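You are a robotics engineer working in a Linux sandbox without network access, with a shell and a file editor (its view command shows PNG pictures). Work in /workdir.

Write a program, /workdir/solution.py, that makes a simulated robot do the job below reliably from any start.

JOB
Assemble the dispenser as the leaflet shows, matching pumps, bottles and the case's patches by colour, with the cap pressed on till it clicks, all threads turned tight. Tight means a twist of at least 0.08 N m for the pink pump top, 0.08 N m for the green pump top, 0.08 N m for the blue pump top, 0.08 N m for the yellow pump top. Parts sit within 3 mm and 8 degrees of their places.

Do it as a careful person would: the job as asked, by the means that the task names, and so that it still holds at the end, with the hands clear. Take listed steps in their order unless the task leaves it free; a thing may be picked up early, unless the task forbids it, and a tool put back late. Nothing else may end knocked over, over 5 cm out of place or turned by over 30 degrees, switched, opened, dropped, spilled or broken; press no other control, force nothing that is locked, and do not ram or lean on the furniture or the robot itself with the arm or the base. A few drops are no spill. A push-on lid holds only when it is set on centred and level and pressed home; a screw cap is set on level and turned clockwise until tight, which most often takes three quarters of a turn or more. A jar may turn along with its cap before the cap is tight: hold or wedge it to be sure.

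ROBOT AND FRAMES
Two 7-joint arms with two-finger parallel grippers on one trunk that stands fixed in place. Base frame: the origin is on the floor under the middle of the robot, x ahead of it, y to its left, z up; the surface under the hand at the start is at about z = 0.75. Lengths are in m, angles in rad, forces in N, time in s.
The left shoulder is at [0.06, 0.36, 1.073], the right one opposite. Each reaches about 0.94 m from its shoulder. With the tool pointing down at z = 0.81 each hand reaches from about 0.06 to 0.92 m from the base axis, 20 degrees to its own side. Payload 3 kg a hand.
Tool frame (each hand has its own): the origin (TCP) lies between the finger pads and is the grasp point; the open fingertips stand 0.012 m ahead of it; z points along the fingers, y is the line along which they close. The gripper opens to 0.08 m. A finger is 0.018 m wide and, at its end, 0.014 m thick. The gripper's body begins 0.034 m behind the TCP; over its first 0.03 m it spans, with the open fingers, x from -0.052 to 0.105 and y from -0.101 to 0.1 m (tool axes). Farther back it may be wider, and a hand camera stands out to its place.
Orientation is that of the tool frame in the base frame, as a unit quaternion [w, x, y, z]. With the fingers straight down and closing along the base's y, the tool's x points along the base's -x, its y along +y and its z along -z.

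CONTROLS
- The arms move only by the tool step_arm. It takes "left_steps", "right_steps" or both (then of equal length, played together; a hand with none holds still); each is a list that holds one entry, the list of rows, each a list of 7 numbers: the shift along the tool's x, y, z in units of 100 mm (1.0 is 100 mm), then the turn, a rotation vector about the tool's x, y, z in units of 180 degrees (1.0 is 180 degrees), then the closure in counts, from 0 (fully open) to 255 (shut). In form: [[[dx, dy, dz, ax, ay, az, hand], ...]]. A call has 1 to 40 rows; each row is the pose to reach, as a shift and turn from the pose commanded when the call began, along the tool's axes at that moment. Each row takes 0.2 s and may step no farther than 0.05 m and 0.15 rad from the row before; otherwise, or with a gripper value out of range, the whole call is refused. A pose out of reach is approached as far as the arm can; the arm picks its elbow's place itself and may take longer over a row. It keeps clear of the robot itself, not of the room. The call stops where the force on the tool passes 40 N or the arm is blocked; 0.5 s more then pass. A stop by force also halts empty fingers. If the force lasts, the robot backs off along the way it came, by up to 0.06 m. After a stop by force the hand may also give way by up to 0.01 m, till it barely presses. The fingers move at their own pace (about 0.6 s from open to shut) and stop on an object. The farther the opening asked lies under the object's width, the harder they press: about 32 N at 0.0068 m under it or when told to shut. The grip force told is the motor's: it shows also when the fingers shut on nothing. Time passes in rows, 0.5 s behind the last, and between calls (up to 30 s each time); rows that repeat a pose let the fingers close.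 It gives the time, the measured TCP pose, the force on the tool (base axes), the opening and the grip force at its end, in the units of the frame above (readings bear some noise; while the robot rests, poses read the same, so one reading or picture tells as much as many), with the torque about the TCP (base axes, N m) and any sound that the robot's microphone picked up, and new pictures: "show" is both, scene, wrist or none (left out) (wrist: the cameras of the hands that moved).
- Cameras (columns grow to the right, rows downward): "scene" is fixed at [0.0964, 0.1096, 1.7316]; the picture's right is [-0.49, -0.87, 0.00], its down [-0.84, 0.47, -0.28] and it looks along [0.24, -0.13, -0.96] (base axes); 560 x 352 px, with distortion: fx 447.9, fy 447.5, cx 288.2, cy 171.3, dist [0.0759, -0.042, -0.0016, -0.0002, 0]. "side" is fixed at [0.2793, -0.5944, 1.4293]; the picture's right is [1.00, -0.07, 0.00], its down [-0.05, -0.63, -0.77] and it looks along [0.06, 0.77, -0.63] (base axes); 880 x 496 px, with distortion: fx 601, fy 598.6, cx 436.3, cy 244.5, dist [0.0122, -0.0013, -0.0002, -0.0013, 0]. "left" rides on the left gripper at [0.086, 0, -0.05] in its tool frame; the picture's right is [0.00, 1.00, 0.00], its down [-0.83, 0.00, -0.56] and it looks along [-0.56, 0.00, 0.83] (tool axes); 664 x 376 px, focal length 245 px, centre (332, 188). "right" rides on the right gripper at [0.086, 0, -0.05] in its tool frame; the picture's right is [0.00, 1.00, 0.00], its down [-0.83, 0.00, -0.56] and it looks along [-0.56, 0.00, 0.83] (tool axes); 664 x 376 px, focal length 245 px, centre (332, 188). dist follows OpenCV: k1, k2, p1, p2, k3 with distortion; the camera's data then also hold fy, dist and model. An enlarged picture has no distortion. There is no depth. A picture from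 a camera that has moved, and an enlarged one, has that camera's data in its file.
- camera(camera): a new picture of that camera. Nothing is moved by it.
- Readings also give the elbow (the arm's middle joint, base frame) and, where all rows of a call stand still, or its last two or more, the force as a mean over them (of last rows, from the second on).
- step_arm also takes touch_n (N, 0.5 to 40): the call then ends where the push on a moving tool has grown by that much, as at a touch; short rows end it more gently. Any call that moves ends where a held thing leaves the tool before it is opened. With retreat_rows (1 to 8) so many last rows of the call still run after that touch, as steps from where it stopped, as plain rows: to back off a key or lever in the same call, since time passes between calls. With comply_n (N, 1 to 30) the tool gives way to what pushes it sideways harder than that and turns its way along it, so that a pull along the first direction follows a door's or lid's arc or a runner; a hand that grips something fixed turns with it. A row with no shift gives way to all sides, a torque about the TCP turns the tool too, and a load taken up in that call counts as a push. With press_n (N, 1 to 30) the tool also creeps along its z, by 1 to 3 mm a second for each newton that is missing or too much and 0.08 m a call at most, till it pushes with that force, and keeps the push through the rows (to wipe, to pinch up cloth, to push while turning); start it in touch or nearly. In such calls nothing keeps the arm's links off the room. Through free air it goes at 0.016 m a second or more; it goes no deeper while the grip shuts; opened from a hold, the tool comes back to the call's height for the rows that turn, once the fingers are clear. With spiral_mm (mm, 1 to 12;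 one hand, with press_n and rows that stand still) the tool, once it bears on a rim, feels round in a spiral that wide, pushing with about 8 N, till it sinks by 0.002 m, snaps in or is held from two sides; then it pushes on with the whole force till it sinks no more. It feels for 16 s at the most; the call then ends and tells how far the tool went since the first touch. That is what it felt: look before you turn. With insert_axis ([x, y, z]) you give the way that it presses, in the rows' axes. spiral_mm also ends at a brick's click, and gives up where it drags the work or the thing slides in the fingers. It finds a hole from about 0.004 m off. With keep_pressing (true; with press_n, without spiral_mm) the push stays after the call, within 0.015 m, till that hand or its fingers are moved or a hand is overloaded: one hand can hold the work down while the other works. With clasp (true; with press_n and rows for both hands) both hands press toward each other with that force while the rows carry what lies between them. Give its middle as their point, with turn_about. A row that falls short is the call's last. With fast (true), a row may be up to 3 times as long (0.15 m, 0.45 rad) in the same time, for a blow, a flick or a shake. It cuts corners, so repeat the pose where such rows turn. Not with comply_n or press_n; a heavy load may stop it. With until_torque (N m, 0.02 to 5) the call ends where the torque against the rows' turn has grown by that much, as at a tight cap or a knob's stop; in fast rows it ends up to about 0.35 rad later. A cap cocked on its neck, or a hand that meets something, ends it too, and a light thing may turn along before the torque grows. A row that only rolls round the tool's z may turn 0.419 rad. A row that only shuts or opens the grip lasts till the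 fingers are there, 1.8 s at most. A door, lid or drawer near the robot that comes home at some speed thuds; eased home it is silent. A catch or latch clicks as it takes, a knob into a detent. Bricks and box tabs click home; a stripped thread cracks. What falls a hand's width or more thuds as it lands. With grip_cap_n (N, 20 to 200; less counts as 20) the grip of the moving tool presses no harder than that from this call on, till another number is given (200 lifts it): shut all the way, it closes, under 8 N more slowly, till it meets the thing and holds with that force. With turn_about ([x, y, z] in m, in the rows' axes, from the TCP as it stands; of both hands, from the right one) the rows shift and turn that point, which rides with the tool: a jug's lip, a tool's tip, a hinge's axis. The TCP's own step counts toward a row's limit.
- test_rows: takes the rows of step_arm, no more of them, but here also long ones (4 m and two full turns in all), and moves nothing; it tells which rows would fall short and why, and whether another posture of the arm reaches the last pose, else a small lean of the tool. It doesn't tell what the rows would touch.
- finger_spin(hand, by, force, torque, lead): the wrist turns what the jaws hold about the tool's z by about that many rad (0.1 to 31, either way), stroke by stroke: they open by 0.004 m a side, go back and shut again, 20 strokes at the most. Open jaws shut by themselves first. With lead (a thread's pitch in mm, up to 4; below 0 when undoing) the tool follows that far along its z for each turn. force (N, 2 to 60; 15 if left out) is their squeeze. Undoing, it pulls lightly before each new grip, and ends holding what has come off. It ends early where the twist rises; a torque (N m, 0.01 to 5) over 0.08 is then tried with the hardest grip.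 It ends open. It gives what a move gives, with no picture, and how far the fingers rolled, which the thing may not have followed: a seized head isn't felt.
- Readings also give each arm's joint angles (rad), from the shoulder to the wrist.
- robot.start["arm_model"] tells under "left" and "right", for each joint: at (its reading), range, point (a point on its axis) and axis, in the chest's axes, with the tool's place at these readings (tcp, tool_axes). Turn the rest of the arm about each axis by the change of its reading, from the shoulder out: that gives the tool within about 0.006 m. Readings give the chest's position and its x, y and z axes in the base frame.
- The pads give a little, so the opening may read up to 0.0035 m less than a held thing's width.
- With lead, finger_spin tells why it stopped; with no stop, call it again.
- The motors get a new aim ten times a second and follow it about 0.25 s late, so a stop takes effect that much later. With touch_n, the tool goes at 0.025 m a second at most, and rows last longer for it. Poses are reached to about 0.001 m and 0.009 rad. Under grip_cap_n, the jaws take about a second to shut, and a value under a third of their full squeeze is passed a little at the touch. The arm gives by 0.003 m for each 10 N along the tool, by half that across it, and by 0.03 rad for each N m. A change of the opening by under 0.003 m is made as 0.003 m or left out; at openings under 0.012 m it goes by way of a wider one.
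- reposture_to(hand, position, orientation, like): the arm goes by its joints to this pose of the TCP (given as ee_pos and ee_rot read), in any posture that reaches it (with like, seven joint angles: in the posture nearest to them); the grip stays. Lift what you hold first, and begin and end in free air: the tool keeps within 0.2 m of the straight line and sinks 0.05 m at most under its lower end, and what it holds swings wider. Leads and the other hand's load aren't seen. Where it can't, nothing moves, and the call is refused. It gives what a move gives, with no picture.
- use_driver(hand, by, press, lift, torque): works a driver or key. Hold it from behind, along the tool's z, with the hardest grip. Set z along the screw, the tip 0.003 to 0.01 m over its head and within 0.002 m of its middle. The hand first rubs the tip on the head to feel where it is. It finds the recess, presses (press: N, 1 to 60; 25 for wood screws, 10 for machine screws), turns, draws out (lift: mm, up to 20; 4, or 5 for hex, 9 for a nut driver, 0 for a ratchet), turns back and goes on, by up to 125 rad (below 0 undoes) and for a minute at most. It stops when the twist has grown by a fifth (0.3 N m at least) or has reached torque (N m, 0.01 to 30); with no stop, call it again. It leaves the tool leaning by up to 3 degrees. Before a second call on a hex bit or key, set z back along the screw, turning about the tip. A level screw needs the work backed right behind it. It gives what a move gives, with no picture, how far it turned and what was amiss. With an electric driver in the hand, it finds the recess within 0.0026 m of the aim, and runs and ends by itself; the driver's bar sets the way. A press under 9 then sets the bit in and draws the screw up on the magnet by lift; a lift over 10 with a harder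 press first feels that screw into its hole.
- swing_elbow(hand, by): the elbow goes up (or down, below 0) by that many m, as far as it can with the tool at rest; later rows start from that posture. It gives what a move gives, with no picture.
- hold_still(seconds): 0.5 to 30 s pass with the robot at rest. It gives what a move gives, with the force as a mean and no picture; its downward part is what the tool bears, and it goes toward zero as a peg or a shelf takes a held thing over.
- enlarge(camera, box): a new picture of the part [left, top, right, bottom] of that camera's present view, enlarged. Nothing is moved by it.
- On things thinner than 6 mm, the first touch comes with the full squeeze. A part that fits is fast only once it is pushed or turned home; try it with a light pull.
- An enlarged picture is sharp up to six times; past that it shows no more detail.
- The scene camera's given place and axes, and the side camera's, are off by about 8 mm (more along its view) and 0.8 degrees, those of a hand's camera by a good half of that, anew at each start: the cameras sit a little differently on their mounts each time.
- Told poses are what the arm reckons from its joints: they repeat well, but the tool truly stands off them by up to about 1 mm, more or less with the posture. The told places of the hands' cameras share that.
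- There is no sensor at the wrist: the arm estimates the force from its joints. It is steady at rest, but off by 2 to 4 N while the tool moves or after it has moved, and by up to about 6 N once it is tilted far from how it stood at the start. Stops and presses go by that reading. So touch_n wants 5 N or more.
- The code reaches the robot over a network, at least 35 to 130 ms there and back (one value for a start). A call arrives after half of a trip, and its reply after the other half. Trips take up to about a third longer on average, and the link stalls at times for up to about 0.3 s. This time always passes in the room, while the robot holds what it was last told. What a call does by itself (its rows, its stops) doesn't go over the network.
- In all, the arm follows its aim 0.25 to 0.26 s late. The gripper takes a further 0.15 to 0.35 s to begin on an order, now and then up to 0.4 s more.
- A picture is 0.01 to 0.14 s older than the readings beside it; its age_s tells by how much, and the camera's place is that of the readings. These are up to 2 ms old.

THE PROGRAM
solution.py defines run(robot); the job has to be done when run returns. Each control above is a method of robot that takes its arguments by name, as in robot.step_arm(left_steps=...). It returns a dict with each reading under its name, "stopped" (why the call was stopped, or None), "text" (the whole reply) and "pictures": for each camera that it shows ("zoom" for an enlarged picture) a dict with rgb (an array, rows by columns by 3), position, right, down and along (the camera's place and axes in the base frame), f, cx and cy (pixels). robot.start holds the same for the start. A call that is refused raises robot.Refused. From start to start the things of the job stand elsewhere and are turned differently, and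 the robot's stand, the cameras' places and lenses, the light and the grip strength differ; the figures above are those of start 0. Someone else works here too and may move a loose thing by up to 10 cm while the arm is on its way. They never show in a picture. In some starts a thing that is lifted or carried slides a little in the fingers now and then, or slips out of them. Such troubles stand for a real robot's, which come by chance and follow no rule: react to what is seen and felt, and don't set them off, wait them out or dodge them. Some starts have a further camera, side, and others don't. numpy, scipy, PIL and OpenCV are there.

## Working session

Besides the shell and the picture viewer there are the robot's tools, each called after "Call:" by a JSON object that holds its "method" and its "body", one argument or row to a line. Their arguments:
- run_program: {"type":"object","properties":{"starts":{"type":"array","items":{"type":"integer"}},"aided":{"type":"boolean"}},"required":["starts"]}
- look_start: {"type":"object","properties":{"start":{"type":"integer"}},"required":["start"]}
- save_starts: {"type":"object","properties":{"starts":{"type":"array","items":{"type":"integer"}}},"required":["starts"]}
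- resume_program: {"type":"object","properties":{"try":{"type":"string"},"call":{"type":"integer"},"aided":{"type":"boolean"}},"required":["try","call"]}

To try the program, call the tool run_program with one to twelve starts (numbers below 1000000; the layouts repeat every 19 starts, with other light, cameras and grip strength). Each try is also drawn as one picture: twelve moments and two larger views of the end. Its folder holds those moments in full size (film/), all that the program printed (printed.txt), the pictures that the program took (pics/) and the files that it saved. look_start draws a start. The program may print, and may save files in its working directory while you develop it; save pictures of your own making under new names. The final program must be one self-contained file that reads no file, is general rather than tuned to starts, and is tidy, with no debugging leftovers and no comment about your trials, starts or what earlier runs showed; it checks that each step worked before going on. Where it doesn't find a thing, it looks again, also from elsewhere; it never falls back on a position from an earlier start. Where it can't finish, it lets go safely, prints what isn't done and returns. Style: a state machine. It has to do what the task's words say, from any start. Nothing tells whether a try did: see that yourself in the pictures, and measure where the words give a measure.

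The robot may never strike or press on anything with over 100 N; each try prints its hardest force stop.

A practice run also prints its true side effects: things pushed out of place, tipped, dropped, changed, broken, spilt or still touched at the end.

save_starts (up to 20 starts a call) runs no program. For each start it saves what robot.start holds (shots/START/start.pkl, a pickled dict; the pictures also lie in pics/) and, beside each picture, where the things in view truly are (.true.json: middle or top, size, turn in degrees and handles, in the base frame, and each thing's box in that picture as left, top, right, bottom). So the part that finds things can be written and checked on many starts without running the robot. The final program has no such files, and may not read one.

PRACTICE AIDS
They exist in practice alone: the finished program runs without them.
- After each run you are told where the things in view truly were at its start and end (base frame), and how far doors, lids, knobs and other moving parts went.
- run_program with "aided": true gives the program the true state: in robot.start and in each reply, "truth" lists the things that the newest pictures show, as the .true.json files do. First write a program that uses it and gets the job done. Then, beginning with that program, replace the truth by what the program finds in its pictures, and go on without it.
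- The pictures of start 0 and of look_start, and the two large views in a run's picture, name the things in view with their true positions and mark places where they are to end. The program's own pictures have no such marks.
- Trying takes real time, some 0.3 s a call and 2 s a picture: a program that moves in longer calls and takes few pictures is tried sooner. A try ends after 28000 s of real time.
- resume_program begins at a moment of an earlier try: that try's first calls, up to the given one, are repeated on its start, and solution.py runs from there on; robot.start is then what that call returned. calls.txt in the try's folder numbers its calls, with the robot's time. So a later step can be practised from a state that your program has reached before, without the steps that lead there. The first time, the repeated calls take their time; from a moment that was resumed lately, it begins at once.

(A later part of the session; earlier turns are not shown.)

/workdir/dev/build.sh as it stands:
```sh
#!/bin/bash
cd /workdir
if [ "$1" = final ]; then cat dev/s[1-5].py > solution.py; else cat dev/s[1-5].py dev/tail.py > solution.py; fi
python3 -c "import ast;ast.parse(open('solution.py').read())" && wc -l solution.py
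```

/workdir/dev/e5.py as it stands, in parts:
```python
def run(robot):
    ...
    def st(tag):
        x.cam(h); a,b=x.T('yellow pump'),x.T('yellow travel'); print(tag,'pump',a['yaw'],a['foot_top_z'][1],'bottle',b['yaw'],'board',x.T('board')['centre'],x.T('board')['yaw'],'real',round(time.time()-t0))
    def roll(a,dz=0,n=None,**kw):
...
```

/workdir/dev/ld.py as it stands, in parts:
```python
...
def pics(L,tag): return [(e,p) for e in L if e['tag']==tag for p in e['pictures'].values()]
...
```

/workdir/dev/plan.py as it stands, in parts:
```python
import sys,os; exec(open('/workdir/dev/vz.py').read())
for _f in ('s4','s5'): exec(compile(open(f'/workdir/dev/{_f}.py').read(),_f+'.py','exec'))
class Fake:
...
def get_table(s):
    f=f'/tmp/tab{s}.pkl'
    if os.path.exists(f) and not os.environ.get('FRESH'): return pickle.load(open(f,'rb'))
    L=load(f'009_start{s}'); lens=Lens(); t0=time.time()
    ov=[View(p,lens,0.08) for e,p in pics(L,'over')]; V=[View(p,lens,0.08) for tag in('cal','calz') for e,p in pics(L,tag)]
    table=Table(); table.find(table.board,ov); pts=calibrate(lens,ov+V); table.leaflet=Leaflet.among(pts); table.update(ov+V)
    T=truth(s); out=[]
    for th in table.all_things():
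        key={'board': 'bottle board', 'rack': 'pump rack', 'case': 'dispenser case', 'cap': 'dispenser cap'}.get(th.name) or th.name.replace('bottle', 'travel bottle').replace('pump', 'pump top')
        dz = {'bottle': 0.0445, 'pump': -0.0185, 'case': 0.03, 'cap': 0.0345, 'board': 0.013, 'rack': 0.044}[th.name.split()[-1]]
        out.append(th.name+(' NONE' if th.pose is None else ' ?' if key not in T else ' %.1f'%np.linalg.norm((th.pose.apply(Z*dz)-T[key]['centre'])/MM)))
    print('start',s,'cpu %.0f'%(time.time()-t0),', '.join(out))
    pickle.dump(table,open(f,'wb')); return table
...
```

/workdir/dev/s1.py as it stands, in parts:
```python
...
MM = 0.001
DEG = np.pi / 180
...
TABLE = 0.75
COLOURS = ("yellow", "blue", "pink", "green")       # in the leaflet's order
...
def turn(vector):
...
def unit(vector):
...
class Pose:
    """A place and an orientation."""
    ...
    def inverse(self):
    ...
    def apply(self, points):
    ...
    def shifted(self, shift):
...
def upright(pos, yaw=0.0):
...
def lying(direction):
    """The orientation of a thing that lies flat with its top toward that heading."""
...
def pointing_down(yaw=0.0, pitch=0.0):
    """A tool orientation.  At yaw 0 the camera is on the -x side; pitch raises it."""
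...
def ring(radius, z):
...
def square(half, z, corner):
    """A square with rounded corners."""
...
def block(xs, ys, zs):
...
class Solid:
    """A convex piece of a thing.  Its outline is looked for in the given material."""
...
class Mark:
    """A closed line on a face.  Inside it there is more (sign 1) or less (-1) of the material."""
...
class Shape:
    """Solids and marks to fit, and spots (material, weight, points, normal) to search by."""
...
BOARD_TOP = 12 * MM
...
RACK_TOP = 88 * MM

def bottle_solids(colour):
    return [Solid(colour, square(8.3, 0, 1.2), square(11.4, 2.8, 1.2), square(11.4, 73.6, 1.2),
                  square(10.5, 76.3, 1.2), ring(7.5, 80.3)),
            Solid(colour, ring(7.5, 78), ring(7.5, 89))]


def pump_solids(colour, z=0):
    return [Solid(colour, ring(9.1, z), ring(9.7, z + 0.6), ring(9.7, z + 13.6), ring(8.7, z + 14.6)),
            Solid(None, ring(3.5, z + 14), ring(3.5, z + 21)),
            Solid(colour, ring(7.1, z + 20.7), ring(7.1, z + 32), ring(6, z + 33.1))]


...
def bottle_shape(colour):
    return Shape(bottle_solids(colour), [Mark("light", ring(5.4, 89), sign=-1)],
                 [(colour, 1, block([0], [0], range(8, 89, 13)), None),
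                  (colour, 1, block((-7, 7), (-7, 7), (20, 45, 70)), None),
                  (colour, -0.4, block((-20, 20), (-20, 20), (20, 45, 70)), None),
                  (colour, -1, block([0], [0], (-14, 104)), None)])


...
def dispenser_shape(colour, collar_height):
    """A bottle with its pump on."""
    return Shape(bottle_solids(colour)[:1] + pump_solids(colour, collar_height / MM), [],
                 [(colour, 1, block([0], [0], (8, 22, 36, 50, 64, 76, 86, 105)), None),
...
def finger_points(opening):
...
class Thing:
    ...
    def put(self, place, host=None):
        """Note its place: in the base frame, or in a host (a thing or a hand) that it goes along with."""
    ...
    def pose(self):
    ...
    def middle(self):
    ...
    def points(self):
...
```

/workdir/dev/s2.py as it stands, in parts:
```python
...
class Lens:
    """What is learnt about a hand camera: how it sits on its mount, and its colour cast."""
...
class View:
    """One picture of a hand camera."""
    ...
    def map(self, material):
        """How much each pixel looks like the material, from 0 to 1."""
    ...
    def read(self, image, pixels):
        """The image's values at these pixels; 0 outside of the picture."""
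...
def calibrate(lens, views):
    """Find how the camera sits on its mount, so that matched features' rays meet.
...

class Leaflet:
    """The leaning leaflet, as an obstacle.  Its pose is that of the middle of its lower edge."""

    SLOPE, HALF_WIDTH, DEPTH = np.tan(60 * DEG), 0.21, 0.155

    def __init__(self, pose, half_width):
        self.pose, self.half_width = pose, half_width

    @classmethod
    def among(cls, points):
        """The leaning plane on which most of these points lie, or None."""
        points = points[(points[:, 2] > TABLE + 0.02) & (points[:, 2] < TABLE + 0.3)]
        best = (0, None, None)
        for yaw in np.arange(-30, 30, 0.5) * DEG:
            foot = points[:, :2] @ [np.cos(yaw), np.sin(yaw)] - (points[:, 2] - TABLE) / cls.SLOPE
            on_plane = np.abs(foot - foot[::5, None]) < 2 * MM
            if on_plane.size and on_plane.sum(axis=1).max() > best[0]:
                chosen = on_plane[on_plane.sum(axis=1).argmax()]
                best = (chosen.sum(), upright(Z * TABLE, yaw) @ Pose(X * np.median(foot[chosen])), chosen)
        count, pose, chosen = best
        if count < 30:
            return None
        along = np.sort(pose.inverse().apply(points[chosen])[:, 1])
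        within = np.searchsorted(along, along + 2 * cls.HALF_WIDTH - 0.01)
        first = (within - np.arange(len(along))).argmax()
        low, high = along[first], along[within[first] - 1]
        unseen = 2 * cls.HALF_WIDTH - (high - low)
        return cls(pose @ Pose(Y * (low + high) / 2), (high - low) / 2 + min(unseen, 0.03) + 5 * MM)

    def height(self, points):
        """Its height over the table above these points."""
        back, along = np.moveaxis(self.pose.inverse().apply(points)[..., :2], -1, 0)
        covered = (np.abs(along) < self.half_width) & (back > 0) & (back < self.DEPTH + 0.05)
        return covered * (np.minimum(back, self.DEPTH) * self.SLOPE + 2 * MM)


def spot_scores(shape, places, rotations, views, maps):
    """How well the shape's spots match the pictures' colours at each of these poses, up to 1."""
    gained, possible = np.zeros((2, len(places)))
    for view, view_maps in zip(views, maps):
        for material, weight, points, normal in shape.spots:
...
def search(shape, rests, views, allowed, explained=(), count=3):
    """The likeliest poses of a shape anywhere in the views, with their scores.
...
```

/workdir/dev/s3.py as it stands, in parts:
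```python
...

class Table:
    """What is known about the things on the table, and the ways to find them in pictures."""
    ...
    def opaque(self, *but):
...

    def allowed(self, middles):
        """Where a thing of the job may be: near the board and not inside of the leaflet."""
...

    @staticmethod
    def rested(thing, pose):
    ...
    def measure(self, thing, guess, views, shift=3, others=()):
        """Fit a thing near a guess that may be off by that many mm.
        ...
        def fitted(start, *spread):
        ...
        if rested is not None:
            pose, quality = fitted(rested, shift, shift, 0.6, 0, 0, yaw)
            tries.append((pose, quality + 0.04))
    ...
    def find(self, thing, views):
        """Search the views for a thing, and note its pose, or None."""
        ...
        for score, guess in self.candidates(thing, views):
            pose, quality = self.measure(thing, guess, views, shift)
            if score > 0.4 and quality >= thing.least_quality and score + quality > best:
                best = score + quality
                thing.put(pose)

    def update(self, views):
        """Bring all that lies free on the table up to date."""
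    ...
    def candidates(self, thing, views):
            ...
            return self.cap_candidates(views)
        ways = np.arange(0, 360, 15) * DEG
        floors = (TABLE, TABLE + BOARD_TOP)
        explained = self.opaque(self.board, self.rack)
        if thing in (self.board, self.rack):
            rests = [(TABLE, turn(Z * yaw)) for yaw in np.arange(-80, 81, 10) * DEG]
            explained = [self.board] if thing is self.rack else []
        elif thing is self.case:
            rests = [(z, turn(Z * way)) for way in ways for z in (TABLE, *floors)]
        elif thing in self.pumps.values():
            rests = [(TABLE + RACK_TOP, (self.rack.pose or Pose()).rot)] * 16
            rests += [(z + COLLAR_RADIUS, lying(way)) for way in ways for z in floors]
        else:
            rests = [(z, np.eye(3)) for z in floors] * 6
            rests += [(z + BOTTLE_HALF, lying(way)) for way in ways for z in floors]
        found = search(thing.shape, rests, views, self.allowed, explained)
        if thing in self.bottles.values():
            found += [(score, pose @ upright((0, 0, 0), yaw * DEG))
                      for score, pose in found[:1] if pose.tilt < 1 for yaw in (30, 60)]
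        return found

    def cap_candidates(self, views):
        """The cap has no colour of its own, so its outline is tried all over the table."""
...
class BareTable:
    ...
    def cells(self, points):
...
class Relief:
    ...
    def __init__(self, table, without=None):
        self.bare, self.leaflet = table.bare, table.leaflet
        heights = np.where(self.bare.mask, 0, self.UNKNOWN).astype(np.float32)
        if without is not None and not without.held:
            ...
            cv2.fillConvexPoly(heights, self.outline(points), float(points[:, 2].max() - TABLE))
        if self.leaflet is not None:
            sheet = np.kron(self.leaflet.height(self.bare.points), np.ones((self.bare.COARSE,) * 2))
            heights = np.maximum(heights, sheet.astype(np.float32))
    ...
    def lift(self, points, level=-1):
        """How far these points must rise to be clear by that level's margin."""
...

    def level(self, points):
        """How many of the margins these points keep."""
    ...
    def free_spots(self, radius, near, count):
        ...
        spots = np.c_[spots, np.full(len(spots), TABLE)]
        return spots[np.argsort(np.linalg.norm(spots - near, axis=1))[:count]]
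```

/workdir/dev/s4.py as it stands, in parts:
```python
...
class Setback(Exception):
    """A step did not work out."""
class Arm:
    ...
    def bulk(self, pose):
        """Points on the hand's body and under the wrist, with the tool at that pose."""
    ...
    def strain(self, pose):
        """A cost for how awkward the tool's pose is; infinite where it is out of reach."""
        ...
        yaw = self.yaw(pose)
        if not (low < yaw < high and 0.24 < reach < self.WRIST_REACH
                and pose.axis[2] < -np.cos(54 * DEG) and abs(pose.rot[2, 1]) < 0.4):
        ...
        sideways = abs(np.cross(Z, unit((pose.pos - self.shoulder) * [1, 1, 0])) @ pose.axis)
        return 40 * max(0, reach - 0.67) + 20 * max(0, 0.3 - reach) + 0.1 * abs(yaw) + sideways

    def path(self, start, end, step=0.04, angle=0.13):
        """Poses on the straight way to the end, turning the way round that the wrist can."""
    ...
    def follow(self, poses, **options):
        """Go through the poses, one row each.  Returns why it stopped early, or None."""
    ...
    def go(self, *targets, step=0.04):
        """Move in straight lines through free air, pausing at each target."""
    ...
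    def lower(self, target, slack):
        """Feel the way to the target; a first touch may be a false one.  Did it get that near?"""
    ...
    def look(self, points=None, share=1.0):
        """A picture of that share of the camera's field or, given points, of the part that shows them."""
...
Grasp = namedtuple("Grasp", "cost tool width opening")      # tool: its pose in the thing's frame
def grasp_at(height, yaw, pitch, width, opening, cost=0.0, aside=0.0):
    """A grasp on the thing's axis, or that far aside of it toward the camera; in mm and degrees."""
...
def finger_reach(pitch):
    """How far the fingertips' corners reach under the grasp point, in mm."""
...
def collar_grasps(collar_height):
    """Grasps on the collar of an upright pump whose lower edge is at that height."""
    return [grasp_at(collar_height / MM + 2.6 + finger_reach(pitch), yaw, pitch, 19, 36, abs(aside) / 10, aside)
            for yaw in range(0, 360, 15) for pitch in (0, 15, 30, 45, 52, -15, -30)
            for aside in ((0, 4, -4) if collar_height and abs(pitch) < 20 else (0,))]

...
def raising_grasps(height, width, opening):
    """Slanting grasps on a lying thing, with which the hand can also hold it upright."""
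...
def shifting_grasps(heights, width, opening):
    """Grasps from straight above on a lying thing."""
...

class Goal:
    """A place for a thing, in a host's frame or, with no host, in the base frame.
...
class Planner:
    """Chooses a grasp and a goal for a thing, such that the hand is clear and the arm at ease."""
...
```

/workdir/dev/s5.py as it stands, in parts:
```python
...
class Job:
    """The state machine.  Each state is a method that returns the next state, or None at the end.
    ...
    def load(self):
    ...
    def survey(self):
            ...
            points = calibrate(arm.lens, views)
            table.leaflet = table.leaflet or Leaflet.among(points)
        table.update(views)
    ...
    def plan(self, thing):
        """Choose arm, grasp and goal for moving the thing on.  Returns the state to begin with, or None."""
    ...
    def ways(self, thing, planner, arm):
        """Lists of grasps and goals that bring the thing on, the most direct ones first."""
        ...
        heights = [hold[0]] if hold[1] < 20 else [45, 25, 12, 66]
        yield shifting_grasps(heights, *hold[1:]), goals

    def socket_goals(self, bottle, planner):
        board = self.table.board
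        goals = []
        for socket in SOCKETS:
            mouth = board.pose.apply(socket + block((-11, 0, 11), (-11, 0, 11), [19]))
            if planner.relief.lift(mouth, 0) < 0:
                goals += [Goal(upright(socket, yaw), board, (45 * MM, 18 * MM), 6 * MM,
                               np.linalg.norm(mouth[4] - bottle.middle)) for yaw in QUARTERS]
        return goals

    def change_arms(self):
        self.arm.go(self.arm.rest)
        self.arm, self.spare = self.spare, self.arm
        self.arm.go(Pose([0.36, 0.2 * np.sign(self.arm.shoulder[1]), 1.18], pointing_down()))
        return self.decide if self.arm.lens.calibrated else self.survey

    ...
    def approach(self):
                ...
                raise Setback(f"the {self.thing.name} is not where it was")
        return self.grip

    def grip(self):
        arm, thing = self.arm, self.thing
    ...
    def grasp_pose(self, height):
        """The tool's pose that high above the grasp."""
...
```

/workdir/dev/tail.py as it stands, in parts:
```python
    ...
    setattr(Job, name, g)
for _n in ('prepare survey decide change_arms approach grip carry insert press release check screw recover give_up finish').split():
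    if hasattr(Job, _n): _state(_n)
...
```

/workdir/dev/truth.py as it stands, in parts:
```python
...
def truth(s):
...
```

```bash
cd /workdir; cat > dev/ed.py <<'E'
def sub(f,a,b,n=1):
    f='/workdir/dev/'+f+'.py'; s=open(f).read(); assert s.count(a)>=1,(f,a); assert n==0 or s.count(a)==1,('many',a); open(f,'w').write(s.replace(a,b))
def between(f,a,b,new):
    f='/workdir/dev/'+f+'.py'; s=open(f).read(); i=s.index(a); j=s.index(b,i+1) if b else len(s); open(f,'w').write(s[:i]+new+s[j:])
E
python3 - <<'E'
exec(open('/workdir/dev/ed.py').read())
between('s1','def bottle_solids(','def pump_solids','''def bottle_body(colour, *shoulder):
    return Solid(colour, square(8.3, 0, 1.2), square(11.4, 2.8, 1.2), square(11.4, 73.6, 1.2),
                 square(10.5, 76.3, 1.2), ring(*shoulder))


''')
sub('s1','''Shape(bottle_solids(colour), [Mark("light", ring(5.4, 89), sign=-1)],''','''Shape([bottle_body(colour, 7.5, 80.3), Solid(colour, ring(7.5, 78), ring(7.5, 89))],
                 [Mark("light", ring(5.4, 89), sign=-1)],''')
sub('s1','bottle_solids(colour)[:1] + pump_solids','[bottle_body(colour, 9, 78.2)] + pump_solids')
sub('s3','fitted(rested, shift, shift, 0.6, 0, 0, yaw)','fitted(rested, shift, shift, 0, 0, 0, yaw)')
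between('s3','    def allowed(self','    @staticmethod','''    def remoteness(self, points):
        """How far these points are from the middle of the work."""
        return np.linalg.norm(points - self.board.pose.pos - [0, -0.08, 0], axis=-1)

    def allowed(self, middles):
        """Where a thing of the job may be: near the board and not inside of the leaflet."""
        if self.board.pose is None:
            return np.linalg.norm(middles - [0.5, 0, TABLE], axis=1) < 0.65
        near = self.remoteness(middles) < 0.5
        return near if self.leaflet is None else near & (self.leaflet.height(middles) < 0.04)

''')
sub('s3','''            pose, quality = self.measure(thing, guess, views, shift)
            if score > 0.4 and quality >= thing.least_quality and score + quality > best:
                best = score + quality
''','''            pose, quality = self.measure(thing, guess, views, shift)
            if thing is not self.board:
                quality -= max(0, self.remoteness(pose.pos) - 0.4) + 0.05 * (pose.tilt > 25 * DEG)
            if score > 0.4 and quality >= thing.least_quality and score + quality > best:
                best = score + quality
''')
between('s3','        ways = np.arange(0, 360, 15) * DEG','    def cap_candidates','''        ways = np.arange(0, 360, 15) * DEG
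        floors = (TABLE, TABLE + BOARD_TOP)

        def found(rests, count=3):
            explained = [] if thing is self.board else self.opaque(self.board, self.rack)
            return search(thing.shape, rests, views, self.allowed, explained + [self.board] * (thing is self.rack), count)

        if thing in (self.board, self.rack):
            return found([(TABLE, turn(Z * yaw)) for yaw in np.arange(-80, 81, 10) * DEG])
        if thing is self.case:
            return found([(z, turn(Z * way)) for way in ways for z in (TABLE, *floors)])
        if thing in self.pumps.values():
            standing = found([(TABLE + RACK_TOP, (self.rack.pose or Pose()).rot)], 2)
        else:
            standing = found([(z, np.eye(3)) for z in floors], 2)
            standing += [(score, pose @ upright((0, 0, 0), yaw * DEG)) for score, pose in standing[:1] for yaw in (30, 60)]
        return standing + found([(z + thing.shape.points[:, 0].max(), lying(way)) for way in ways for z in floors])

''')
sub('s3','''        self.bare, self.leaflet = table.bare, table.leaflet
''','''        self.bare, self.allowed = table.bare, table.allowed
''')
sub('s3','''        if self.leaflet is not None:
            sheet = np.kron(self.leaflet.height''','''        if table.leaflet is not None:
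            sheet = np.kron(table.leaflet.height''')
sub('s3','''        return spots[np.argsort(''','''        spots = spots[self.allowed(spots + 0.1 * unit(spots - self.middle))]
        return spots[np.argsort(''')
sub('s3','''self.bare, self.allowed = table.bare, table.allowed''','''self.bare, self.remoteness = table.bare, table.remoteness''')
sub('s3','''spots[self.allowed(spots + 0.1 * unit(spots - self.middle))]''','''spots[self.remoteness(spots) < 0.42]''')
sub('s3','''    def level(self, points):''','''    def blocked(self, points):
        """The share of these points that lie inside of something."""
        row, column = self.bare.cells(points).T
        return np.mean(self.heights[row, column] + TABLE > points[:, 2])

    def level(self, points):''')
sub('s4','''grasp_at(collar_height / MM + 2.6 + finger_reach(pitch), yaw''','''grasp_at(collar_height / MM + 3.2 + finger_reach(pitch), yaw''')
sub('s4','''class Goal:''','''def dragging_grasps(heights, thickness):
    """Shut fingertips set on top of a lying thing."""
    return [Grasp(0.0, Pose([-thickness / 2 - 11.5 * MM, 0, height * MM], lying(0).T @ pointing_down(yaw * DEG)), 0.0, 0.0)
            for height in heights for yaw in range(0, 360, 30)]


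class Goal:''')
sub('s5','''        yield shifting_grasps(heights, *hold[1:]), goals
''','''        yield shifting_grasps(heights, *hold[1:]), goals
        if not thing.held:
            grasps = raising_grasps(*hold) + shifting_grasps(heights, *hold[1:])
            yield dragging_grasps(heights[:2], hold[1] * MM), self.drag_goals(thing, planner, arm, grasps)

    def drag_goals(self, thing, planner, arm, grasps):
        """Places to which a lying thing can slide freely, and where one of the grasps has room."""
        core = thing.pose.apply(block((-4, 4), (-8, 8), np.linspace(*thing.shape.middle[2] / MM + [-40, 40], 9)))
        goals = []
        for length, way in itertools.product((0.04, 0.07, 0.1), np.arange(0, 360, 15) * DEG):
            shift = turn(Z * way) @ X * length
            rubs = sum(planner.relief.blocked(core + shift * share) for share in np.arange(0.005, length, 0.005) / length)
            place = thing.pose.shifted(shift)
            cost = min(planner.cost(arm, place @ grasp.tool, grasp.opening) + grasp.cost for grasp in grasps)
            goals.append(Goal(place, cost=cost + 10 * rubs + 10 * length))
        return goals
''')
sub('s5','''        return self.grip

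''','''        return self.grip if self.grasp.width else self.drag

    def drag(self):
        """Slide a lying thing to where there is room to take it, with the fingertips on top of it."""
        arm, thing = self.arm, self.thing
        arm.lower(self.grasp_pose(-5 * MM), 8 * MM)
        if abs(arm.pose.pos[2] - self.grasp_pose(0).pos[2]) > 4 * MM:
            raise Setback(f"the fingertips are not on the {thing.name}")
        shift = (self.goal.pose.pos - thing.pose.pos) * [1, 1, 0]
        arm.follow([arm.pose] * 3 + arm.path(arm.pose, arm.pose.shifted(shift), 5 * MM), press_n=7)
        thing.put(thing.pose.shifted(shift))
        arm.go(arm.pose.shifted(Z * 0.1), step=0.02)
        self.table.find(thing, [arm.look(), arm.look(thing.points)])
        return self.decide

''')
sub('s5','''        self.table.find(thing, [arm.look(), arm.look(thing.points)])''','''        views = [arm.look(), arm.look(thing.points)]
        self.table.find(thing, views)''')
sub('tail','approach grip','approach drag grip')
E
export OMP_NUM_THREADS=1 OPENBLAS_NUM_THREADS=1; export FRESH=1
(timeout 550 python3 dev/plan.py 1 2 4 5 6 7 > o1.txt 2>&1 &) ; timeout 550 python3 dev/plan.py 8 9 12 14 17 18 > o2.txt 2>&1; sleep 5;  grep -h "start\|SETB\|change\|Error" o1.txt o2.txt; grep -A13 "start 2\|start 6" o1.txt;  grep -A13 "start 18" o2.txt
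```

```text
start 8 cpu 53 board 0.8, rack 2.4, case 1.1, yellow bottle 0.5, blue bottle 1.2, pink bottle 1.1, green bottle 0.9, yellow pump 1.7, blue pump 1.7, pink pump 1.9, green pump 3.3, cap 1.4
start 9 cpu 61 board 2.1, rack ?, case 1.4, yellow bottle 2.2, blue bottle 1.9, pink bottle 1.4, green bottle 1.8, yellow pump 1.7, blue pump 1.5, pink pump 1.0, green pump 1.6, cap 1.6
start 12 cpu 64 board 1.1, rack 1.3, case 1.2, yellow bottle 2.1, blue bottle 1.1, pink bottle 1.0, green bottle 1.6, yellow pump 1.2, blue pump 0.6, pink pump 1.2, green pump 1.3, cap 1.7
start 14 cpu 53 board ?, rack 2.1, case 0.4, yellow bottle 1.2, blue bottle 0.8, pink bottle 0.6, green bottle 1.0, yellow pump 1.8, blue pump 0.9, pink pump 2.0, green pump 1.8, cap 1.6
   change arms
start 17 cpu 57 board 1.3, rack ?, case 1.3, yellow bottle 1.6, blue bottle 1.1, pink bottle 1.0, green bottle 1.5, yellow pump 0.6, blue pump 0.8, pink pump 0.6, green pump 0.8, cap 1.5
start 18 cpu 69 board 0.9, rack 2.2, case 1.1, yellow bottle 1.3, blue bottle 1.7, pink bottle 1.3, green bottle 1.6, yellow pump 1.6, blue pump 1.6, pink pump 1.6, green pump 1.8, cap 1.8
start 18 cpu 69 board 0.9, rack 2.2, case 1.1, yellow bottle 1.3, blue bottle 1.7, pink bottle 1.3, green bottle 1.6, yellow pump 1.6, blue pump 1.6, pink pump 1.6, green pump 1.8, cap 1.8
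   move the blue bottle                 grasp [-23.   0.  45.] open 0 yaw -15 lean 0 -> yaw -15 lean 0 [0.4723 0.1331 0.7612] cost 0.0 0.5 4.8 cpu 0.8
   move the blue bottle                 grasp [-3.  0. 66.] open 38 yaw -105 lean 0 -> yaw 0 lean 0 [0.5101 0.5214 0.7614] cost 3.0 1.4 2.5 cpu 0.5
   move the blue bottle                 grasp [-6.  0. 66.] open 38 yaw 0 lean 45 -> yaw 30 lean 45 [0.5246 0.6114 0.75  ] cost 1.5 1.4 0.2 cpu 0.2
   move the blue bottle                 grasp [ 0.  0. 68.] open 40 yaw 30 lean 0 -> yaw 88 lean 0 board cost 0.0 0.1 0.6 cpu 0.1
   move the yellow pump                 grasp [ 0.  0. 14.] open 36 yaw 17 lean 0 -> yaw 14 lean 0 yellow bottle cost 0.0 0.5 0.5 cpu 0.2
   move the yellow bottle to the case   grasp [ 0.  0. 92.] open 36 yaw 43 lean 0 -> yaw -48 lean 0 case cost 0.0 0.1 0.1 cpu 0.3
   move the blue pump                   grasp [ 0.  0. 14.] open 36 yaw 12 lean 0 -> yaw 29 lean 0 blue bottle cost 0.0 0.5 0.6 cpu 0.3
   move the blue bottle to the case     grasp [-1. -4. 92.] open 36 yaw -197 lean 0 -> yaw 72 lean 0 case cost 0.4 0.4 0.6 cpu 0.6
   move the pink pump                   grasp [ 0.  0. 14.] open 36 yaw -3 lean 0 -> yaw 16 lean 0 pink bottle cost 0.0 0.5 0.5 cpu 0.3
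   move the pink bottle to the case     grasp [ 0.  0. 92.] open 36 yaw -0 lean 0 -> yaw -3 lean 0 case cost 0.0 0.0 0.5 cpu 0.6
   move the green pump                  grasp [ 0.  0. 14.] open 36 yaw -10 lean 0 -> yaw -4 lean 0 green bottle cost 0.0 0.5 0.5 cpu 0.3
   move the green bottle to the case    grasp [-3. -3. 92.] open 36 yaw 40 lean 0 -> yaw 42 lean 0 case cost 0.4 0.1 1.6 cpu 0.9
   move the cap to the case             grasp [ 0.  0. 54.] open 80 yaw -34 lean 0 -> yaw -3 lean 0 case cost 0.0 0.1 0.1 cpu 0.1
```

```bash
cd /workdir; sleep 20; grep -h "start\|SETB\|change\|Error" o1.txt;  grep -A13 "start 2\|start 6" o1.txt;  grep -A13 "start 14" o2.txt
```

```text
start 1 cpu 60 board 0.5, rack 2.2, case 0.7, yellow bottle 0.7, blue bottle 0.6, pink bottle 0.5, green bottle 3.5, yellow pump 1.5, blue pump 1.2, pink pump 1.6, green pump 2.2, cap 0.6
start 2 cpu 57 board ?, rack 1.4, case 0.5, yellow bottle 1.7, blue bottle 1.4, pink bottle 0.9, green bottle 1.3, yellow pump 1.5, blue pump 1.3, pink pump 1.3, green pump 2.3, cap 1.6
   SETBACK move the green bottle there is no way to move the green bottle
start 4 cpu 57 board ?, rack ?, case 0.6, yellow bottle 0.7, blue bottle 1.0, pink bottle 0.6, green bottle 0.8, yellow pump 0.7, blue pump 0.8, pink pump 0.6, green pump 0.5, cap 0.9
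   change arms
   change arms
start 5 cpu 56 board 0.5, rack 2.3, case 0.9, yellow bottle 0.7, blue bottle 0.7, pink bottle 0.8, green bottle 0.8, yellow pump 1.4, blue pump 1.2, pink pump 2.3, green pump 2.1, cap 0.6
   change arms
start 6 cpu 66 board 1.1, rack 1.6, case 0.5, yellow bottle 0.5, blue bottle 0.6, pink bottle 1.0, green bottle 1.9, yellow pump 0.9, blue pump 0.7, pink pump 0.7, green pump 0.7, cap 1.0
start 7 cpu 66 board 0.4, rack 0.7, case 0.0, yellow bottle 1.3, blue bottle 0.5, pink bottle 1.0, green bottle 0.8, yellow pump 1.5, blue pump 1.2, pink pump 1.8, green pump 2.5, cap 0.8
   change arms
start 2 cpu 57 board ?, rack 1.4, case 0.5, yellow bottle 1.7, blue bottle 1.4, pink bottle 0.9, green bottle 1.3, yellow pump 1.5, blue pump 1.3, pink pump 1.3, green pump 2.3, cap 1.6
   move the blue bottle                 grasp [ 0.  0. 68.] open 40 yaw 28 lean 0 -> yaw -98 lean 0 board cost 0.0 0.1 0.5 cpu 0.2
   move the yellow pump                 grasp [ 0.  0. 14.] open 36 yaw 29 lean 0 -> yaw -8 lean 0 yellow bottle cost 0.0 0.5 0.5 cpu 1.6
   move the yellow bottle to the case   grasp [ 0.  0. 92.] open 36 yaw -54 lean 0 -> yaw -18 lean 0 case cost 0.0 0.1 0.0 cpu 1.9
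   move the blue pump                   grasp [ 0.  0. 14.] open 36 yaw 34 lean 0 -> yaw 23 lean 0 blue bottle cost 0.0 0.6 0.7 cpu 1.6
   move the blue bottle to the case     grasp [ 1. -4. 92.] open 36 yaw 7 lean 0 -> yaw -228 lean 0 case cost 0.4 0.3 0.9 cpu 1.8
   move the pink pump                   grasp [ 0.  0. 14.] open 36 yaw 6 lean 0 -> yaw -7 lean 0 pink bottle cost 0.0 0.5 0.5 cpu 1.6
   move the pink bottle to the case     grasp [-4.  1. 92.] open 36 yaw 67 lean 0 -> yaw 12 lean 0 case cost 0.4 0.1 0.1 cpu 1.8
   SETBACK move the green bottle there is no way to move the green bottle
start 4 cpu 57 board ?, rack ?, case 0.6, yellow bottle 0.7, blue bottle 1.0, pink bottle 0.6, green bottle 0.8, yellow pump 0.7, blue pump 0.8, pink pump 0.6, green pump 0.5, cap 0.9
   move the pink bottle                 grasp [ 0.  0. 92.] open 28 yaw 2 lean 0 -> yaw -32 lean 0 board cost 1.0 0.0 0.1 cpu 0.1
   move the green bottle                grasp [-3.  0. 45.] open 38 yaw 5 lean 0 -> yaw 0 lean 0 [0.3443 0.4372 0.7614] cost 3.0 1.5 3.0 cpu 0.2
   move the green bottle                grasp [-6.  0. 66.] open 38 yaw 0 lean 50 -> yaw -167 lean 40 board cost 1.3 1.4 2.1 cpu 0.1
   move the yellow pump                 grasp [ 0.  0. 14.] open 36 yaw -24 lean 0 -> yaw -15 lean 0 yellow bottle cost 0.0 0.5 1.1 cpu 0.2
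--
start 6 cpu 66 board 1.1, rack 1.6, case 0.5, yellow bottle 0.5, blue bottle 0.6, pink bottle 1.0, green bottle 1.9, yellow pump 0.9, blue pump 0.7, pink pump 0.7, green pump 0.7, cap 1.0
   move the green bottle                grasp [-6.  0. 66.] open 38 yaw 93 lean 41 -> yaw -85 lean 49 board cost 1.6 1.3 1.0 cpu 0.1
   move the yellow pump                 grasp [ 0.  0. 17.] open 36 yaw -187 lean 45 -> yaw -172 lean 45 yellow bottle cost 1.5 2.3 1.1 cpu 0.1
   move the yellow bottle to the case   grasp [ 0.  0. 92.] open 36 yaw 52 lean 0 -> yaw -71 lean 0 case cost 0.0 0.1 0.7 cpu 0.3
   move the blue pump                   grasp [ 0.  0. 16.] open 36 yaw -41 lean 15 -> yaw -24 lean 15 blue bottle cost 0.5 0.7 0.6 cpu 0.1
   move the blue bottle to the case     grasp [-1. -4. 92.] open 36 yaw 80 lean 0 -> yaw 49 lean 0 case cost 0.4 0.1 1.2 cpu 0.4
   move the pink pump                   grasp [ 0.  0. 17.] open 36 yaw -47 lean 30 -> yaw -23 lean 30 pink bottle cost 1.0 0.7 0.6 cpu 0.2
   move the pink bottle to the case     grasp [ 0.  0. 92.] open 36 yaw 6 lean 0 -> yaw -26 lean 0 case cost 0.0 0.0 0.5 cpu 0.5
   move the green pump                  grasp [ 0.  0. 17.] open 36 yaw -216 lean 45 -> yaw -204 lean 45 green bottle cost 1.5 2.5 1.0 cpu 0.1
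   move the green bottle to the case    grasp [-3. -3. 92.] open 36 yaw -40 lean 0 -> yaw 19 lean 0 case cost 0.4 0.1 1.5 cpu 0.8
   move the cap to the case             grasp [ 0.  0. 54.] open 80 yaw 24 lean 0 -> yaw -26 lean 0 case cost 0.0 0.0 0.2 cpu 0.1
start 7 cpu 66 board 0.4, rack 0.7, case 0.0, yellow bottle 1.3, blue bottle 0.5, pink bottle 1.0, green bottle 0.8, yellow pump 1.5, blue pump 1.2, pink pump 1.8, green pump 2.5, cap 0.8
   move the yellow bottle               grasp [ 0.  0. 92.] open 28 yaw -26 lean 0 -> yaw 7 lean 0 board cost 1.0 0.1 0.6 cpu 0.2
   move the yellow pump                 grasp [ 0.  0. 14.] open 36 yaw -36 lean 0 -> yaw -22 lean 0 yellow bottle cost 0.0 0.6 1.1 cpu 0.3
start 14 cpu 53 board ?, rack 2.1, case 0.4, yellow bottle 1.2, blue bottle 0.8, pink bottle 0.6, green bottle 1.0, yellow pump 1.8, blue pump 0.9, pink pump 2.0, green pump 1.8, cap 1.6
   move the blue bottle                 grasp [ 0.  0. 92.] open 28 yaw 7 lean 0 -> yaw -24 lean 0 board cost 1.0 0.0 0.1 cpu 0.1
   move the yellow pump                 grasp [ 0.  0. 14.] open 36 yaw 28 lean 0 -> yaw 5 lean 0 yellow bottle cost 0.0 0.5 0.6 cpu 0.2
   move the yellow bottle to the case   grasp [ 0.  0. 92.] open 36 yaw 34 lean 0 -> yaw -17 lean 0 case cost 0.0 0.1 0.0 cpu 0.3
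   move the blue pump                   grasp [ 0.  0. 14.] open 36 yaw -29 lean 0 -> yaw -23 lean 0 blue bottle cost 0.0 0.5 0.5 cpu 0.2
   move the blue bottle to the case     grasp [ 0.  0. 92.] open 36 yaw -189 lean 0 -> yaw -242 lean 0 case cost 0.0 0.4 0.9 cpu 0.4
   move the pink pump                   grasp [ 0.  0. 14.] open 36 yaw 7 lean 0 -> yaw 7 lean 0 pink bottle cost 0.0 0.5 0.5 cpu 0.2
   move the pink bottle to the case     grasp [ 0.  0. 92.] open 36 yaw -9 lean 0 -> yaw 28 lean 0 case cost 0.0 0.0 0.5 cpu 0.4
   move the green pump                  grasp [ 0.  0. 14.] open 36 yaw -2 lean 0 -> yaw -12 lean 0 green bottle cost 0.0 0.5 0.9 cpu 0.2
   move the green bottle to the case    grasp [-3. -3. 92.] open 36 yaw -148 lean 0 -> yaw -107 lean 0 case cost 0.4 0.7 1.7 cpu 0.5
   change arms
   move the cap to the case             grasp [ 0.  0. 54.] open 80 yaw 21 lean 16 -> yaw 28 lean 0 case cost 0.0 0.3 0.1 cpu 0.1
start 17 cpu 57 board 1.3, rack ?, case 1.3, yellow bottle 1.6, blue bottle 1.1, pink bottle 1.0, green bottle 1.5, yellow pump 0.6, blue pump 0.8, pink pump 0.6, green pump 0.8, cap 1.5
   move the yellow bottle               grasp [ 0.  0. 92.] open 28 yaw -60 lean 0 -> yaw 25 lean 0 board cost 1.0 0.1 0.3 cpu 0.1
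```

```bash
cd /workdir; cat > t1.py <<'E'
import sys; A=sys.argv[1:]; sys.argv=sys.argv[:1]; exec(open('/workdir/dev/plan.py').read())
for s in (1,2,4,5,6,7,8,9,12,14,17,18):
    t=get_table(s); T=truth(s); l=[v for k,v in T.items() if 'leaflet' in k][0]
    c=t.leaflet.pose.inverse().apply(l['centre'])
    print(s,l['size'],l['foot_top_z'],l['yaw'],(c/MM).round(0),t.leaflet.half_width,t.leaflet.pose.yaw/DEG)
job=Job(Fake()); job.table=t=get_table(2)
for c in COLOURS[:3]: t.bottles[c].put(None)
b=t.bottles['green']; pl=Planner(t,b)
for gr,go in job.ways(b,pl,job.arm):
    print([round(pl.cost(job.arm,b.pose@g.tool,g.opening),1) for g in gr], sorted(round(g.cost,1) for g in go)[:5])
for g in gr[12:]:
    tool=b.pose@g.tool; print(job.arm.strain(tool),pl.relief.lift(tool.apply(finger_points(0.0)),0),pl.relief.lift(job.arm.bulk(tool),1))
E
unset FRESH; python3 t1.py
```

```text
1 [0.42, 0.193, 0.265] [0.75, 1.016] -90.0 [101.  -6. 133.] 0.22902983323743697 -0.5
2 [0.42, 0.193, 0.265] [0.75, 1.016] -89.0 [ 99. -23. 133.] 0.22471209635730405 1.0
4 [0.42, 0.193, 0.265] [0.75, 1.016] -90.0 [101.   5. 133.] 0.2213897802330646 0.0
5 [0.42, 0.193, 0.265] [0.75, 1.016] -90.0 [100.   3. 133.] 0.2256612563261382 0.0Traceback (most recent call last):
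  File "/workdir/t1.py", line 3, in <module>
    t=get_table(s); T=truth(s); l=[v for k,v in T.items() if 'leaflet' in k][0]
                                  ~~~~~~~~~~~~~~~~~~~~~~~~~~~~~~~~~~~~~~~~~~^^^
IndexError: list index out of range
```

```bash
cd /workdir; python3 - <<'E'
exec(open('/workdir/dev/ed.py').read())
between('s2','class Leaflet:','def spot_scores','')
sub('s3','''class Table:''','''class Leaflet:
    """The leaning leaflet, as an obstacle.  Its pose is that of the middle of its lower edge."""

    HALF_WIDTH, LEAN, HEIGHT, DEPTH = 0.21, 0.153, 0.265, 0.195

    def __init__(self, pose, margin):
        self.pose, self.margin = pose, margin

    @classmethod
    def among(cls, points, views):
        """Find the leaning plane on which most of these points lie, then its edges in the views."""
        points = points[(points[:, 2] > TABLE + 0.02) & (points[:, 2] < TABLE + 0.3)]
        best = (0, None, None)
        for yaw in np.arange(-30, 30, 0.5) * DEG:
            foot = points[:, :2] @ [np.cos(yaw), np.sin(yaw)] - (points[:, 2] - TABLE) * cls.LEAN / cls.HEIGHT
            on_plane = np.abs(foot - foot[::5, None]) < 2 * MM
            if on_plane.size and on_plane.sum(axis=1).max() > best[0]:
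                chosen = on_plane[on_plane.sum(axis=1).argmax()]
                best = (chosen.sum(), upright(Z * TABLE, yaw) @ Pose(X * np.median(foot[chosen])), chosen)
        count, pose, chosen = best
        if count < 30:
            return None
        along = np.sort(pose.inverse().apply(points[chosen])[:, 1])
        within = np.searchsorted(along, along + 2 * cls.HALF_WIDTH)
        first = (within - np.arange(len(along))).argmax()
        pose = pose @ Pose(Y * (along[first] + along[within[first] - 1]) / 2)
        face = np.array([(share * cls.LEAN, side * cls.HALF_WIDTH, share * cls.HEIGHT)
                         for share, side in ((0, -1), (0, 1), (1, 1), (1, -1))])
        sheet = Shape([Solid(None, face + X * MM, face + X * 2 * MM)],
                      [Mark("plain", face, unit(np.array([-cls.HEIGHT, 0, cls.LEAN])))])
        guesses = [pose @ Pose(Y * aside) for aside in np.arange(-40, 41, 10) * MM]
        found, quality = max((fit(sheet, guess, views, (2, 5, 0, 0, 0, 0.3), axes=pose.rot) for guess in guesses),
                             key=lambda result: result[1])
        return cls(found, 3 * MM) if quality > 0.45 else cls(pose, 0.03)

    def height(self, points):
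        """Its height over the table above these points."""
        back, along = np.moveaxis(self.pose.inverse().apply(points)[..., :2], -1, 0)
        covered = (np.abs(along) < self.HALF_WIDTH + self.margin) & (back > 0) & (back < self.DEPTH)
        return covered * (np.minimum(back / self.LEAN, 1) * self.HEIGHT + 2 * MM)


class Table:''')
sub('s5','Leaflet.among(points)','Leaflet.among(points, views)')
sub('plan','Leaflet.among(pts)','Leaflet.among(pts,ov+V)')
sub('s4','0.24 < reach','0.16 < reach')
sub('s4','20 * max(0, 0.3 - reach)','20 * max(0, 0.27 - reach)')
E
cat > t1.py <<'E'
import sys; A=sys.argv[1:]; sys.argv=sys.argv[:1]; exec(open('/workdir/dev/plan.py').read())
_f=fit
def fit(*a,**k):
    r=_f(*a,**k); Q.append(round(float(r[1]),2)); return r
for s in map(int,A):
    t=get_table(s); L=load(f'009_start{s}'); lens=Lens(); T=truth(s); Q=[]
    V=[View(p,lens,0.08) for tag in('over','cal','calz') for e,p in pics(L,tag)]; pts=calibrate(lens,V)
    t0=time.time(); lf=Leaflet.among(pts,V); t.leaflet=lf; pickle.dump(t,open(f'/tmp/tab{s}.pkl','wb'))
    l=[v for k,v in T.items() if 'leaflet' in k]
    print(s,(lf.pose.inverse().apply(l[0]['centre'])/MM).round(0) if l else '',lf.margin,Q,time.time()-t0)
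E
export OMP_NUM_THREADS=1 OPENBLAS_NUM_THREADS=1
python3 t1.py 1 2 4 5 6 7 > o1.txt 2>&1 & python3 t1.py 8 9 12 14 17 18 > o2.txt 2>&1; wait; cat o1.txt o2.txt; python3 dev/plan.py 2 14 | cut -c1-170
```

```text
1 [ 94.  -5. 133.] 0.003 [0.57, 0.67, 0.67, 0.67, 0.67, 0.67, 0.61, 0.56, 0.6] 2.521116018295288
2 [ 96.   0. 133.] 0.003 [0.73, 0.74, 0.74, 0.74, 0.66, 0.6, 0.61, 0.62, 0.61] 2.254995107650757
4 [ 96.   9. 133.] 0.003 [0.6, 0.53, 0.65, 0.63, 0.63, 0.63, 0.63, 0.61, 0.53] 2.675929546356201
5 [ 94.  -4. 133.] 0.003 [0.64, 0.58, 0.68, 0.73, 0.73, 0.73, 0.72, 0.62, 0.57] 2.532538652420044
6  0.003 [0.63, 0.59, 0.69, 0.69, 0.7, 0.71, 0.72, 0.71, 0.58] 1.7942466735839844
7 [ 95.  -4. 133.] 0.003 [0.58, 0.6, 0.66, 0.66, 0.66, 0.69, 0.68, 0.54, 0.57] 2.118502378463745
8 [ 93.  -5. 133.] 0.003 [0.68, 0.67, 0.69, 0.72, 0.72, 0.71, 0.54, 0.55, 0.58] 2.058009147644043
9 [ 93.   2. 133.] 0.003 [0.63, 0.61, 0.68, 0.68, 0.71, 0.71, 0.66, 0.61, 0.58] 2.8348138332366943
12 [ 96.  -2. 133.] 0.003 [0.57, 0.58, 0.68, 0.68, 0.69, 0.69, 0.64, 0.59, 0.6] 1.8699710369110107
14 [ 95.  -4. 133.] 0.003 [0.65, 0.59, 0.65, 0.66, 0.65, 0.69, 0.64, 0.57, 0.58] 2.040501356124878
17 [ 95.   4. 133.] 0.003 [0.64, 0.59, 0.72, 0.69, 0.73, 0.71, 0.71, 0.61, 0.57] 2.209573268890381
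18 [ 94.  -4. 133.] 0.003 [0.65, 0.59, 0.64, 0.69, 0.69, 0.71, 0.71, 0.66, 0.59] 1.8990697860717773
   move the blue bottle                 grasp [ 0.  0. 68.] open 40 yaw 28 lean 0 -> yaw -98 lean 0 board cost 0.0 0.1 0.4 cpu 0.3
   move the yellow pump                 grasp [ 0.  0. 14.] open 36 yaw 29 lean 0 -> yaw -8 lean 0 yellow bottle cost 0.0 0.5 0.5 cpu 1.8
   move the yellow bottle to the case   grasp [ 0.  0. 92.] open 36 yaw -54 lean 0 -> yaw -18 lean 0 case cost 0.0 0.1 0.0 cpu 1.9
   move the blue pump                   grasp [ 0.  0. 14.] open 36 yaw 34 lean 0 -> yaw 23 lean 0 blue bottle cost 0.0 0.6 0.5 cpu 1.8
   move the blue bottle to the case     grasp [ 1. -4. 92.] open 36 yaw 7 lean 0 -> yaw -228 lean 0 case cost 0.4 0.0 0.9 cpu 1.7
   move the green bottle                grasp [-23.   0.  25.] open 0 yaw -173 lean 0 -> yaw -173 lean 0 [0.4957 0.3681 0.7608] cost 0.0 1.0 5.8 cpu 1.1
   move the green bottle                grasp [-3.  0. 45.] open 38 yaw -23 lean 0 -> yaw 45 lean 0 [0.4428 0.3846 0.7614] cost 3.0 1.5 3.4 cpu 0.4
   move the green bottle                grasp [-6.  0. 66.] open 38 yaw 45 lean 37 -> yaw -98 lean 53 board cost 1.8 0.9 1.1 cpu 0.1
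   move the pink pump                   grasp [ 0.  0. 14.] open 36 yaw 6 lean 0 -> yaw -7 lean 0 pink bottle cost 0.0 0.5 0.5 cpu 0.4
   move the pink bottle to the case     grasp [-4.  1. 92.] open 36 yaw 67 lean 0 -> yaw 12 lean 0 case cost 0.4 0.1 0.1 cpu 0.7
   move the green pump                  grasp [ 0.  0. 14.] open 36 yaw 15 lean 0 -> yaw -7 lean 0 green bottle cost 0.0 0.5 0.5 cpu 0.4
   move the green bottle to the case    grasp [-3.  3. 92.] open 36 yaw 37 lean 0 -> yaw -108 lean 0 case cost 0.4 0.1 5.7 cpu 1.1
   move the cap to the case             grasp [ 0.  0. 54.] open 80 yaw 8 lean 0 -> yaw 27 lean 0 case cost 0.0 0.7 0.1 cpu 0.1
   move the blue bottle                 grasp [ 0.  0. 92.] open 28 yaw 7 lean 0 -> yaw -24 lean 0 board cost 1.0 0.0 0.1 cpu 0.2
   move the yellow pump                 grasp [ 0.  0. 14.] open 36 yaw 28 lean 0 -> yaw 5 lean 0 yellow bottle cost 0.0 0.5 0.5 cpu 0.3
   move the yellow bottle to the case   grasp [ 0.  0. 92.] open 36 yaw 34 lean 0 -> yaw -17 lean 0 case cost 0.0 0.1 0.0 cpu 0.6
   move the blue pump                   grasp [ 0.  0. 14.] open 36 yaw -29 lean 0 -> yaw -23 lean 0 blue bottle cost 0.0 0.5 0.5 cpu 0.4
   move the blue bottle to the case     grasp [ 0.  0. 92.] open 36 yaw -189 lean 0 -> yaw -242 lean 0 case cost 0.0 0.4 0.9 cpu 0.7
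   move the pink pump                   grasp [ 0.  0. 14.] open 36 yaw 7 lean 0 -> yaw 7 lean 0 pink bottle cost 0.0 0.5 0.5 cpu 0.4
   move the pink bottle to the case     grasp [ 0.  0. 92.] open 36 yaw -9 lean 0 -> yaw 28 lean 0 case cost 0.0 0.0 0.5 cpu 0.7
   move the green pump                  grasp [ 0.  0. 14.] open 36 yaw -2 lean 0 -> yaw -12 lean 0 green bottle cost 0.0 0.5 0.5 cpu 0.3
   move the green bottle to the case    grasp [-3. -3. 92.] open 36 yaw -148 lean 0 -> yaw -107 lean 0 case cost 0.4 0.3 1.7 cpu 0.8
   move the cap to the case             grasp [ 0.  0. 54.] open 80 yaw -67 lean 14 -> yaw -62 lean 12 case cost 0.4 1.1 0.2 cpu 0.1
```

```bash
cd /workdir; python3 - <<'E'
exec(open('/workdir/dev/ed.py').read())
sub('s3','cls(found, 3 * MM)','cls(found, 0.01)')
sub('s4','(0, 4, -4)','(0, 5, -5)')
sub('s5','dragging_grasps(heights[:2]','dragging_grasps(heights[:3]')
E
python3 - <<'E'
import pickle,sys
sys.argv=sys.argv[:1]; exec(open('/workdir/dev/plan.py').read().split("if __name__")[0])
t=get_table(2); t.leaflet.margin=0.01; pickle.dump(t,open('/tmp/tab2.pkl','wb'))
E
python3 dev/plan.py 2 | cut -c1-170; dev/build.sh
```

```text
   move the blue bottle                 grasp [ 0.  0. 68.] open 40 yaw 28 lean 0 -> yaw -98 lean 0 board cost 0.0 0.1 0.4 cpu 0.3
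   move the yellow pump                 grasp [ 0.  0. 14.] open 36 yaw 29 lean 0 -> yaw -8 lean 0 yellow bottle cost 0.0 0.5 0.5 cpu 1.4
   move the yellow bottle to the case   grasp [ 0.  0. 92.] open 36 yaw -54 lean 0 -> yaw -18 lean 0 case cost 0.0 0.1 0.0 cpu 1.0
   move the blue pump                   grasp [ 0.  0. 14.] open 36 yaw 34 lean 0 -> yaw 23 lean 0 blue bottle cost 0.0 0.6 0.5 cpu 0.9
   move the blue bottle to the case     grasp [ 1. -5. 92.] open 36 yaw 7 lean 0 -> yaw -228 lean 0 case cost 0.5 0.0 0.5 cpu 1.8
   move the green bottle                grasp [-23.   0.  12.] open 0 yaw -173 lean 0 -> yaw -173 lean 0 [0.4699 0.3115 0.7608] cost 0.0 0.4 7.0 cpu 0.5
   move the green bottle                grasp [-3.  0. 25.] open 38 yaw -23 lean 0 -> yaw 45 lean 0 [0.4428 0.3846 0.7614] cost 3.0 1.5 3.4 cpu 0.2
   move the green bottle                grasp [-6.  0. 66.] open 38 yaw 45 lean 37 -> yaw -98 lean 53 board cost 1.8 0.9 1.1 cpu 0.1
   move the pink pump                   grasp [ 0.  0. 14.] open 36 yaw 6 lean 0 -> yaw -7 lean 0 pink bottle cost 0.0 0.5 0.5 cpu 0.2
   move the pink bottle to the case     grasp [-5.  1. 92.] open 36 yaw 67 lean 0 -> yaw 12 lean 0 case cost 0.5 0.1 0.1 cpu 0.4
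   move the green pump                  grasp [ 0.  0. 14.] open 36 yaw 15 lean 0 -> yaw -7 lean 0 green bottle cost 0.0 0.5 0.5 cpu 0.2
   move the green bottle to the case    grasp [-4.  4. 92.] open 36 yaw 37 lean 0 -> yaw -108 lean 0 case cost 0.5 0.1 5.7 cpu 0.5
   move the cap to the case             grasp [ 0.  0. 54.] open 80 yaw 8 lean 0 -> yaw 27 lean 0 case cost 0.0 0.7 0.1 cpu 0.1
1807 solution.py
```

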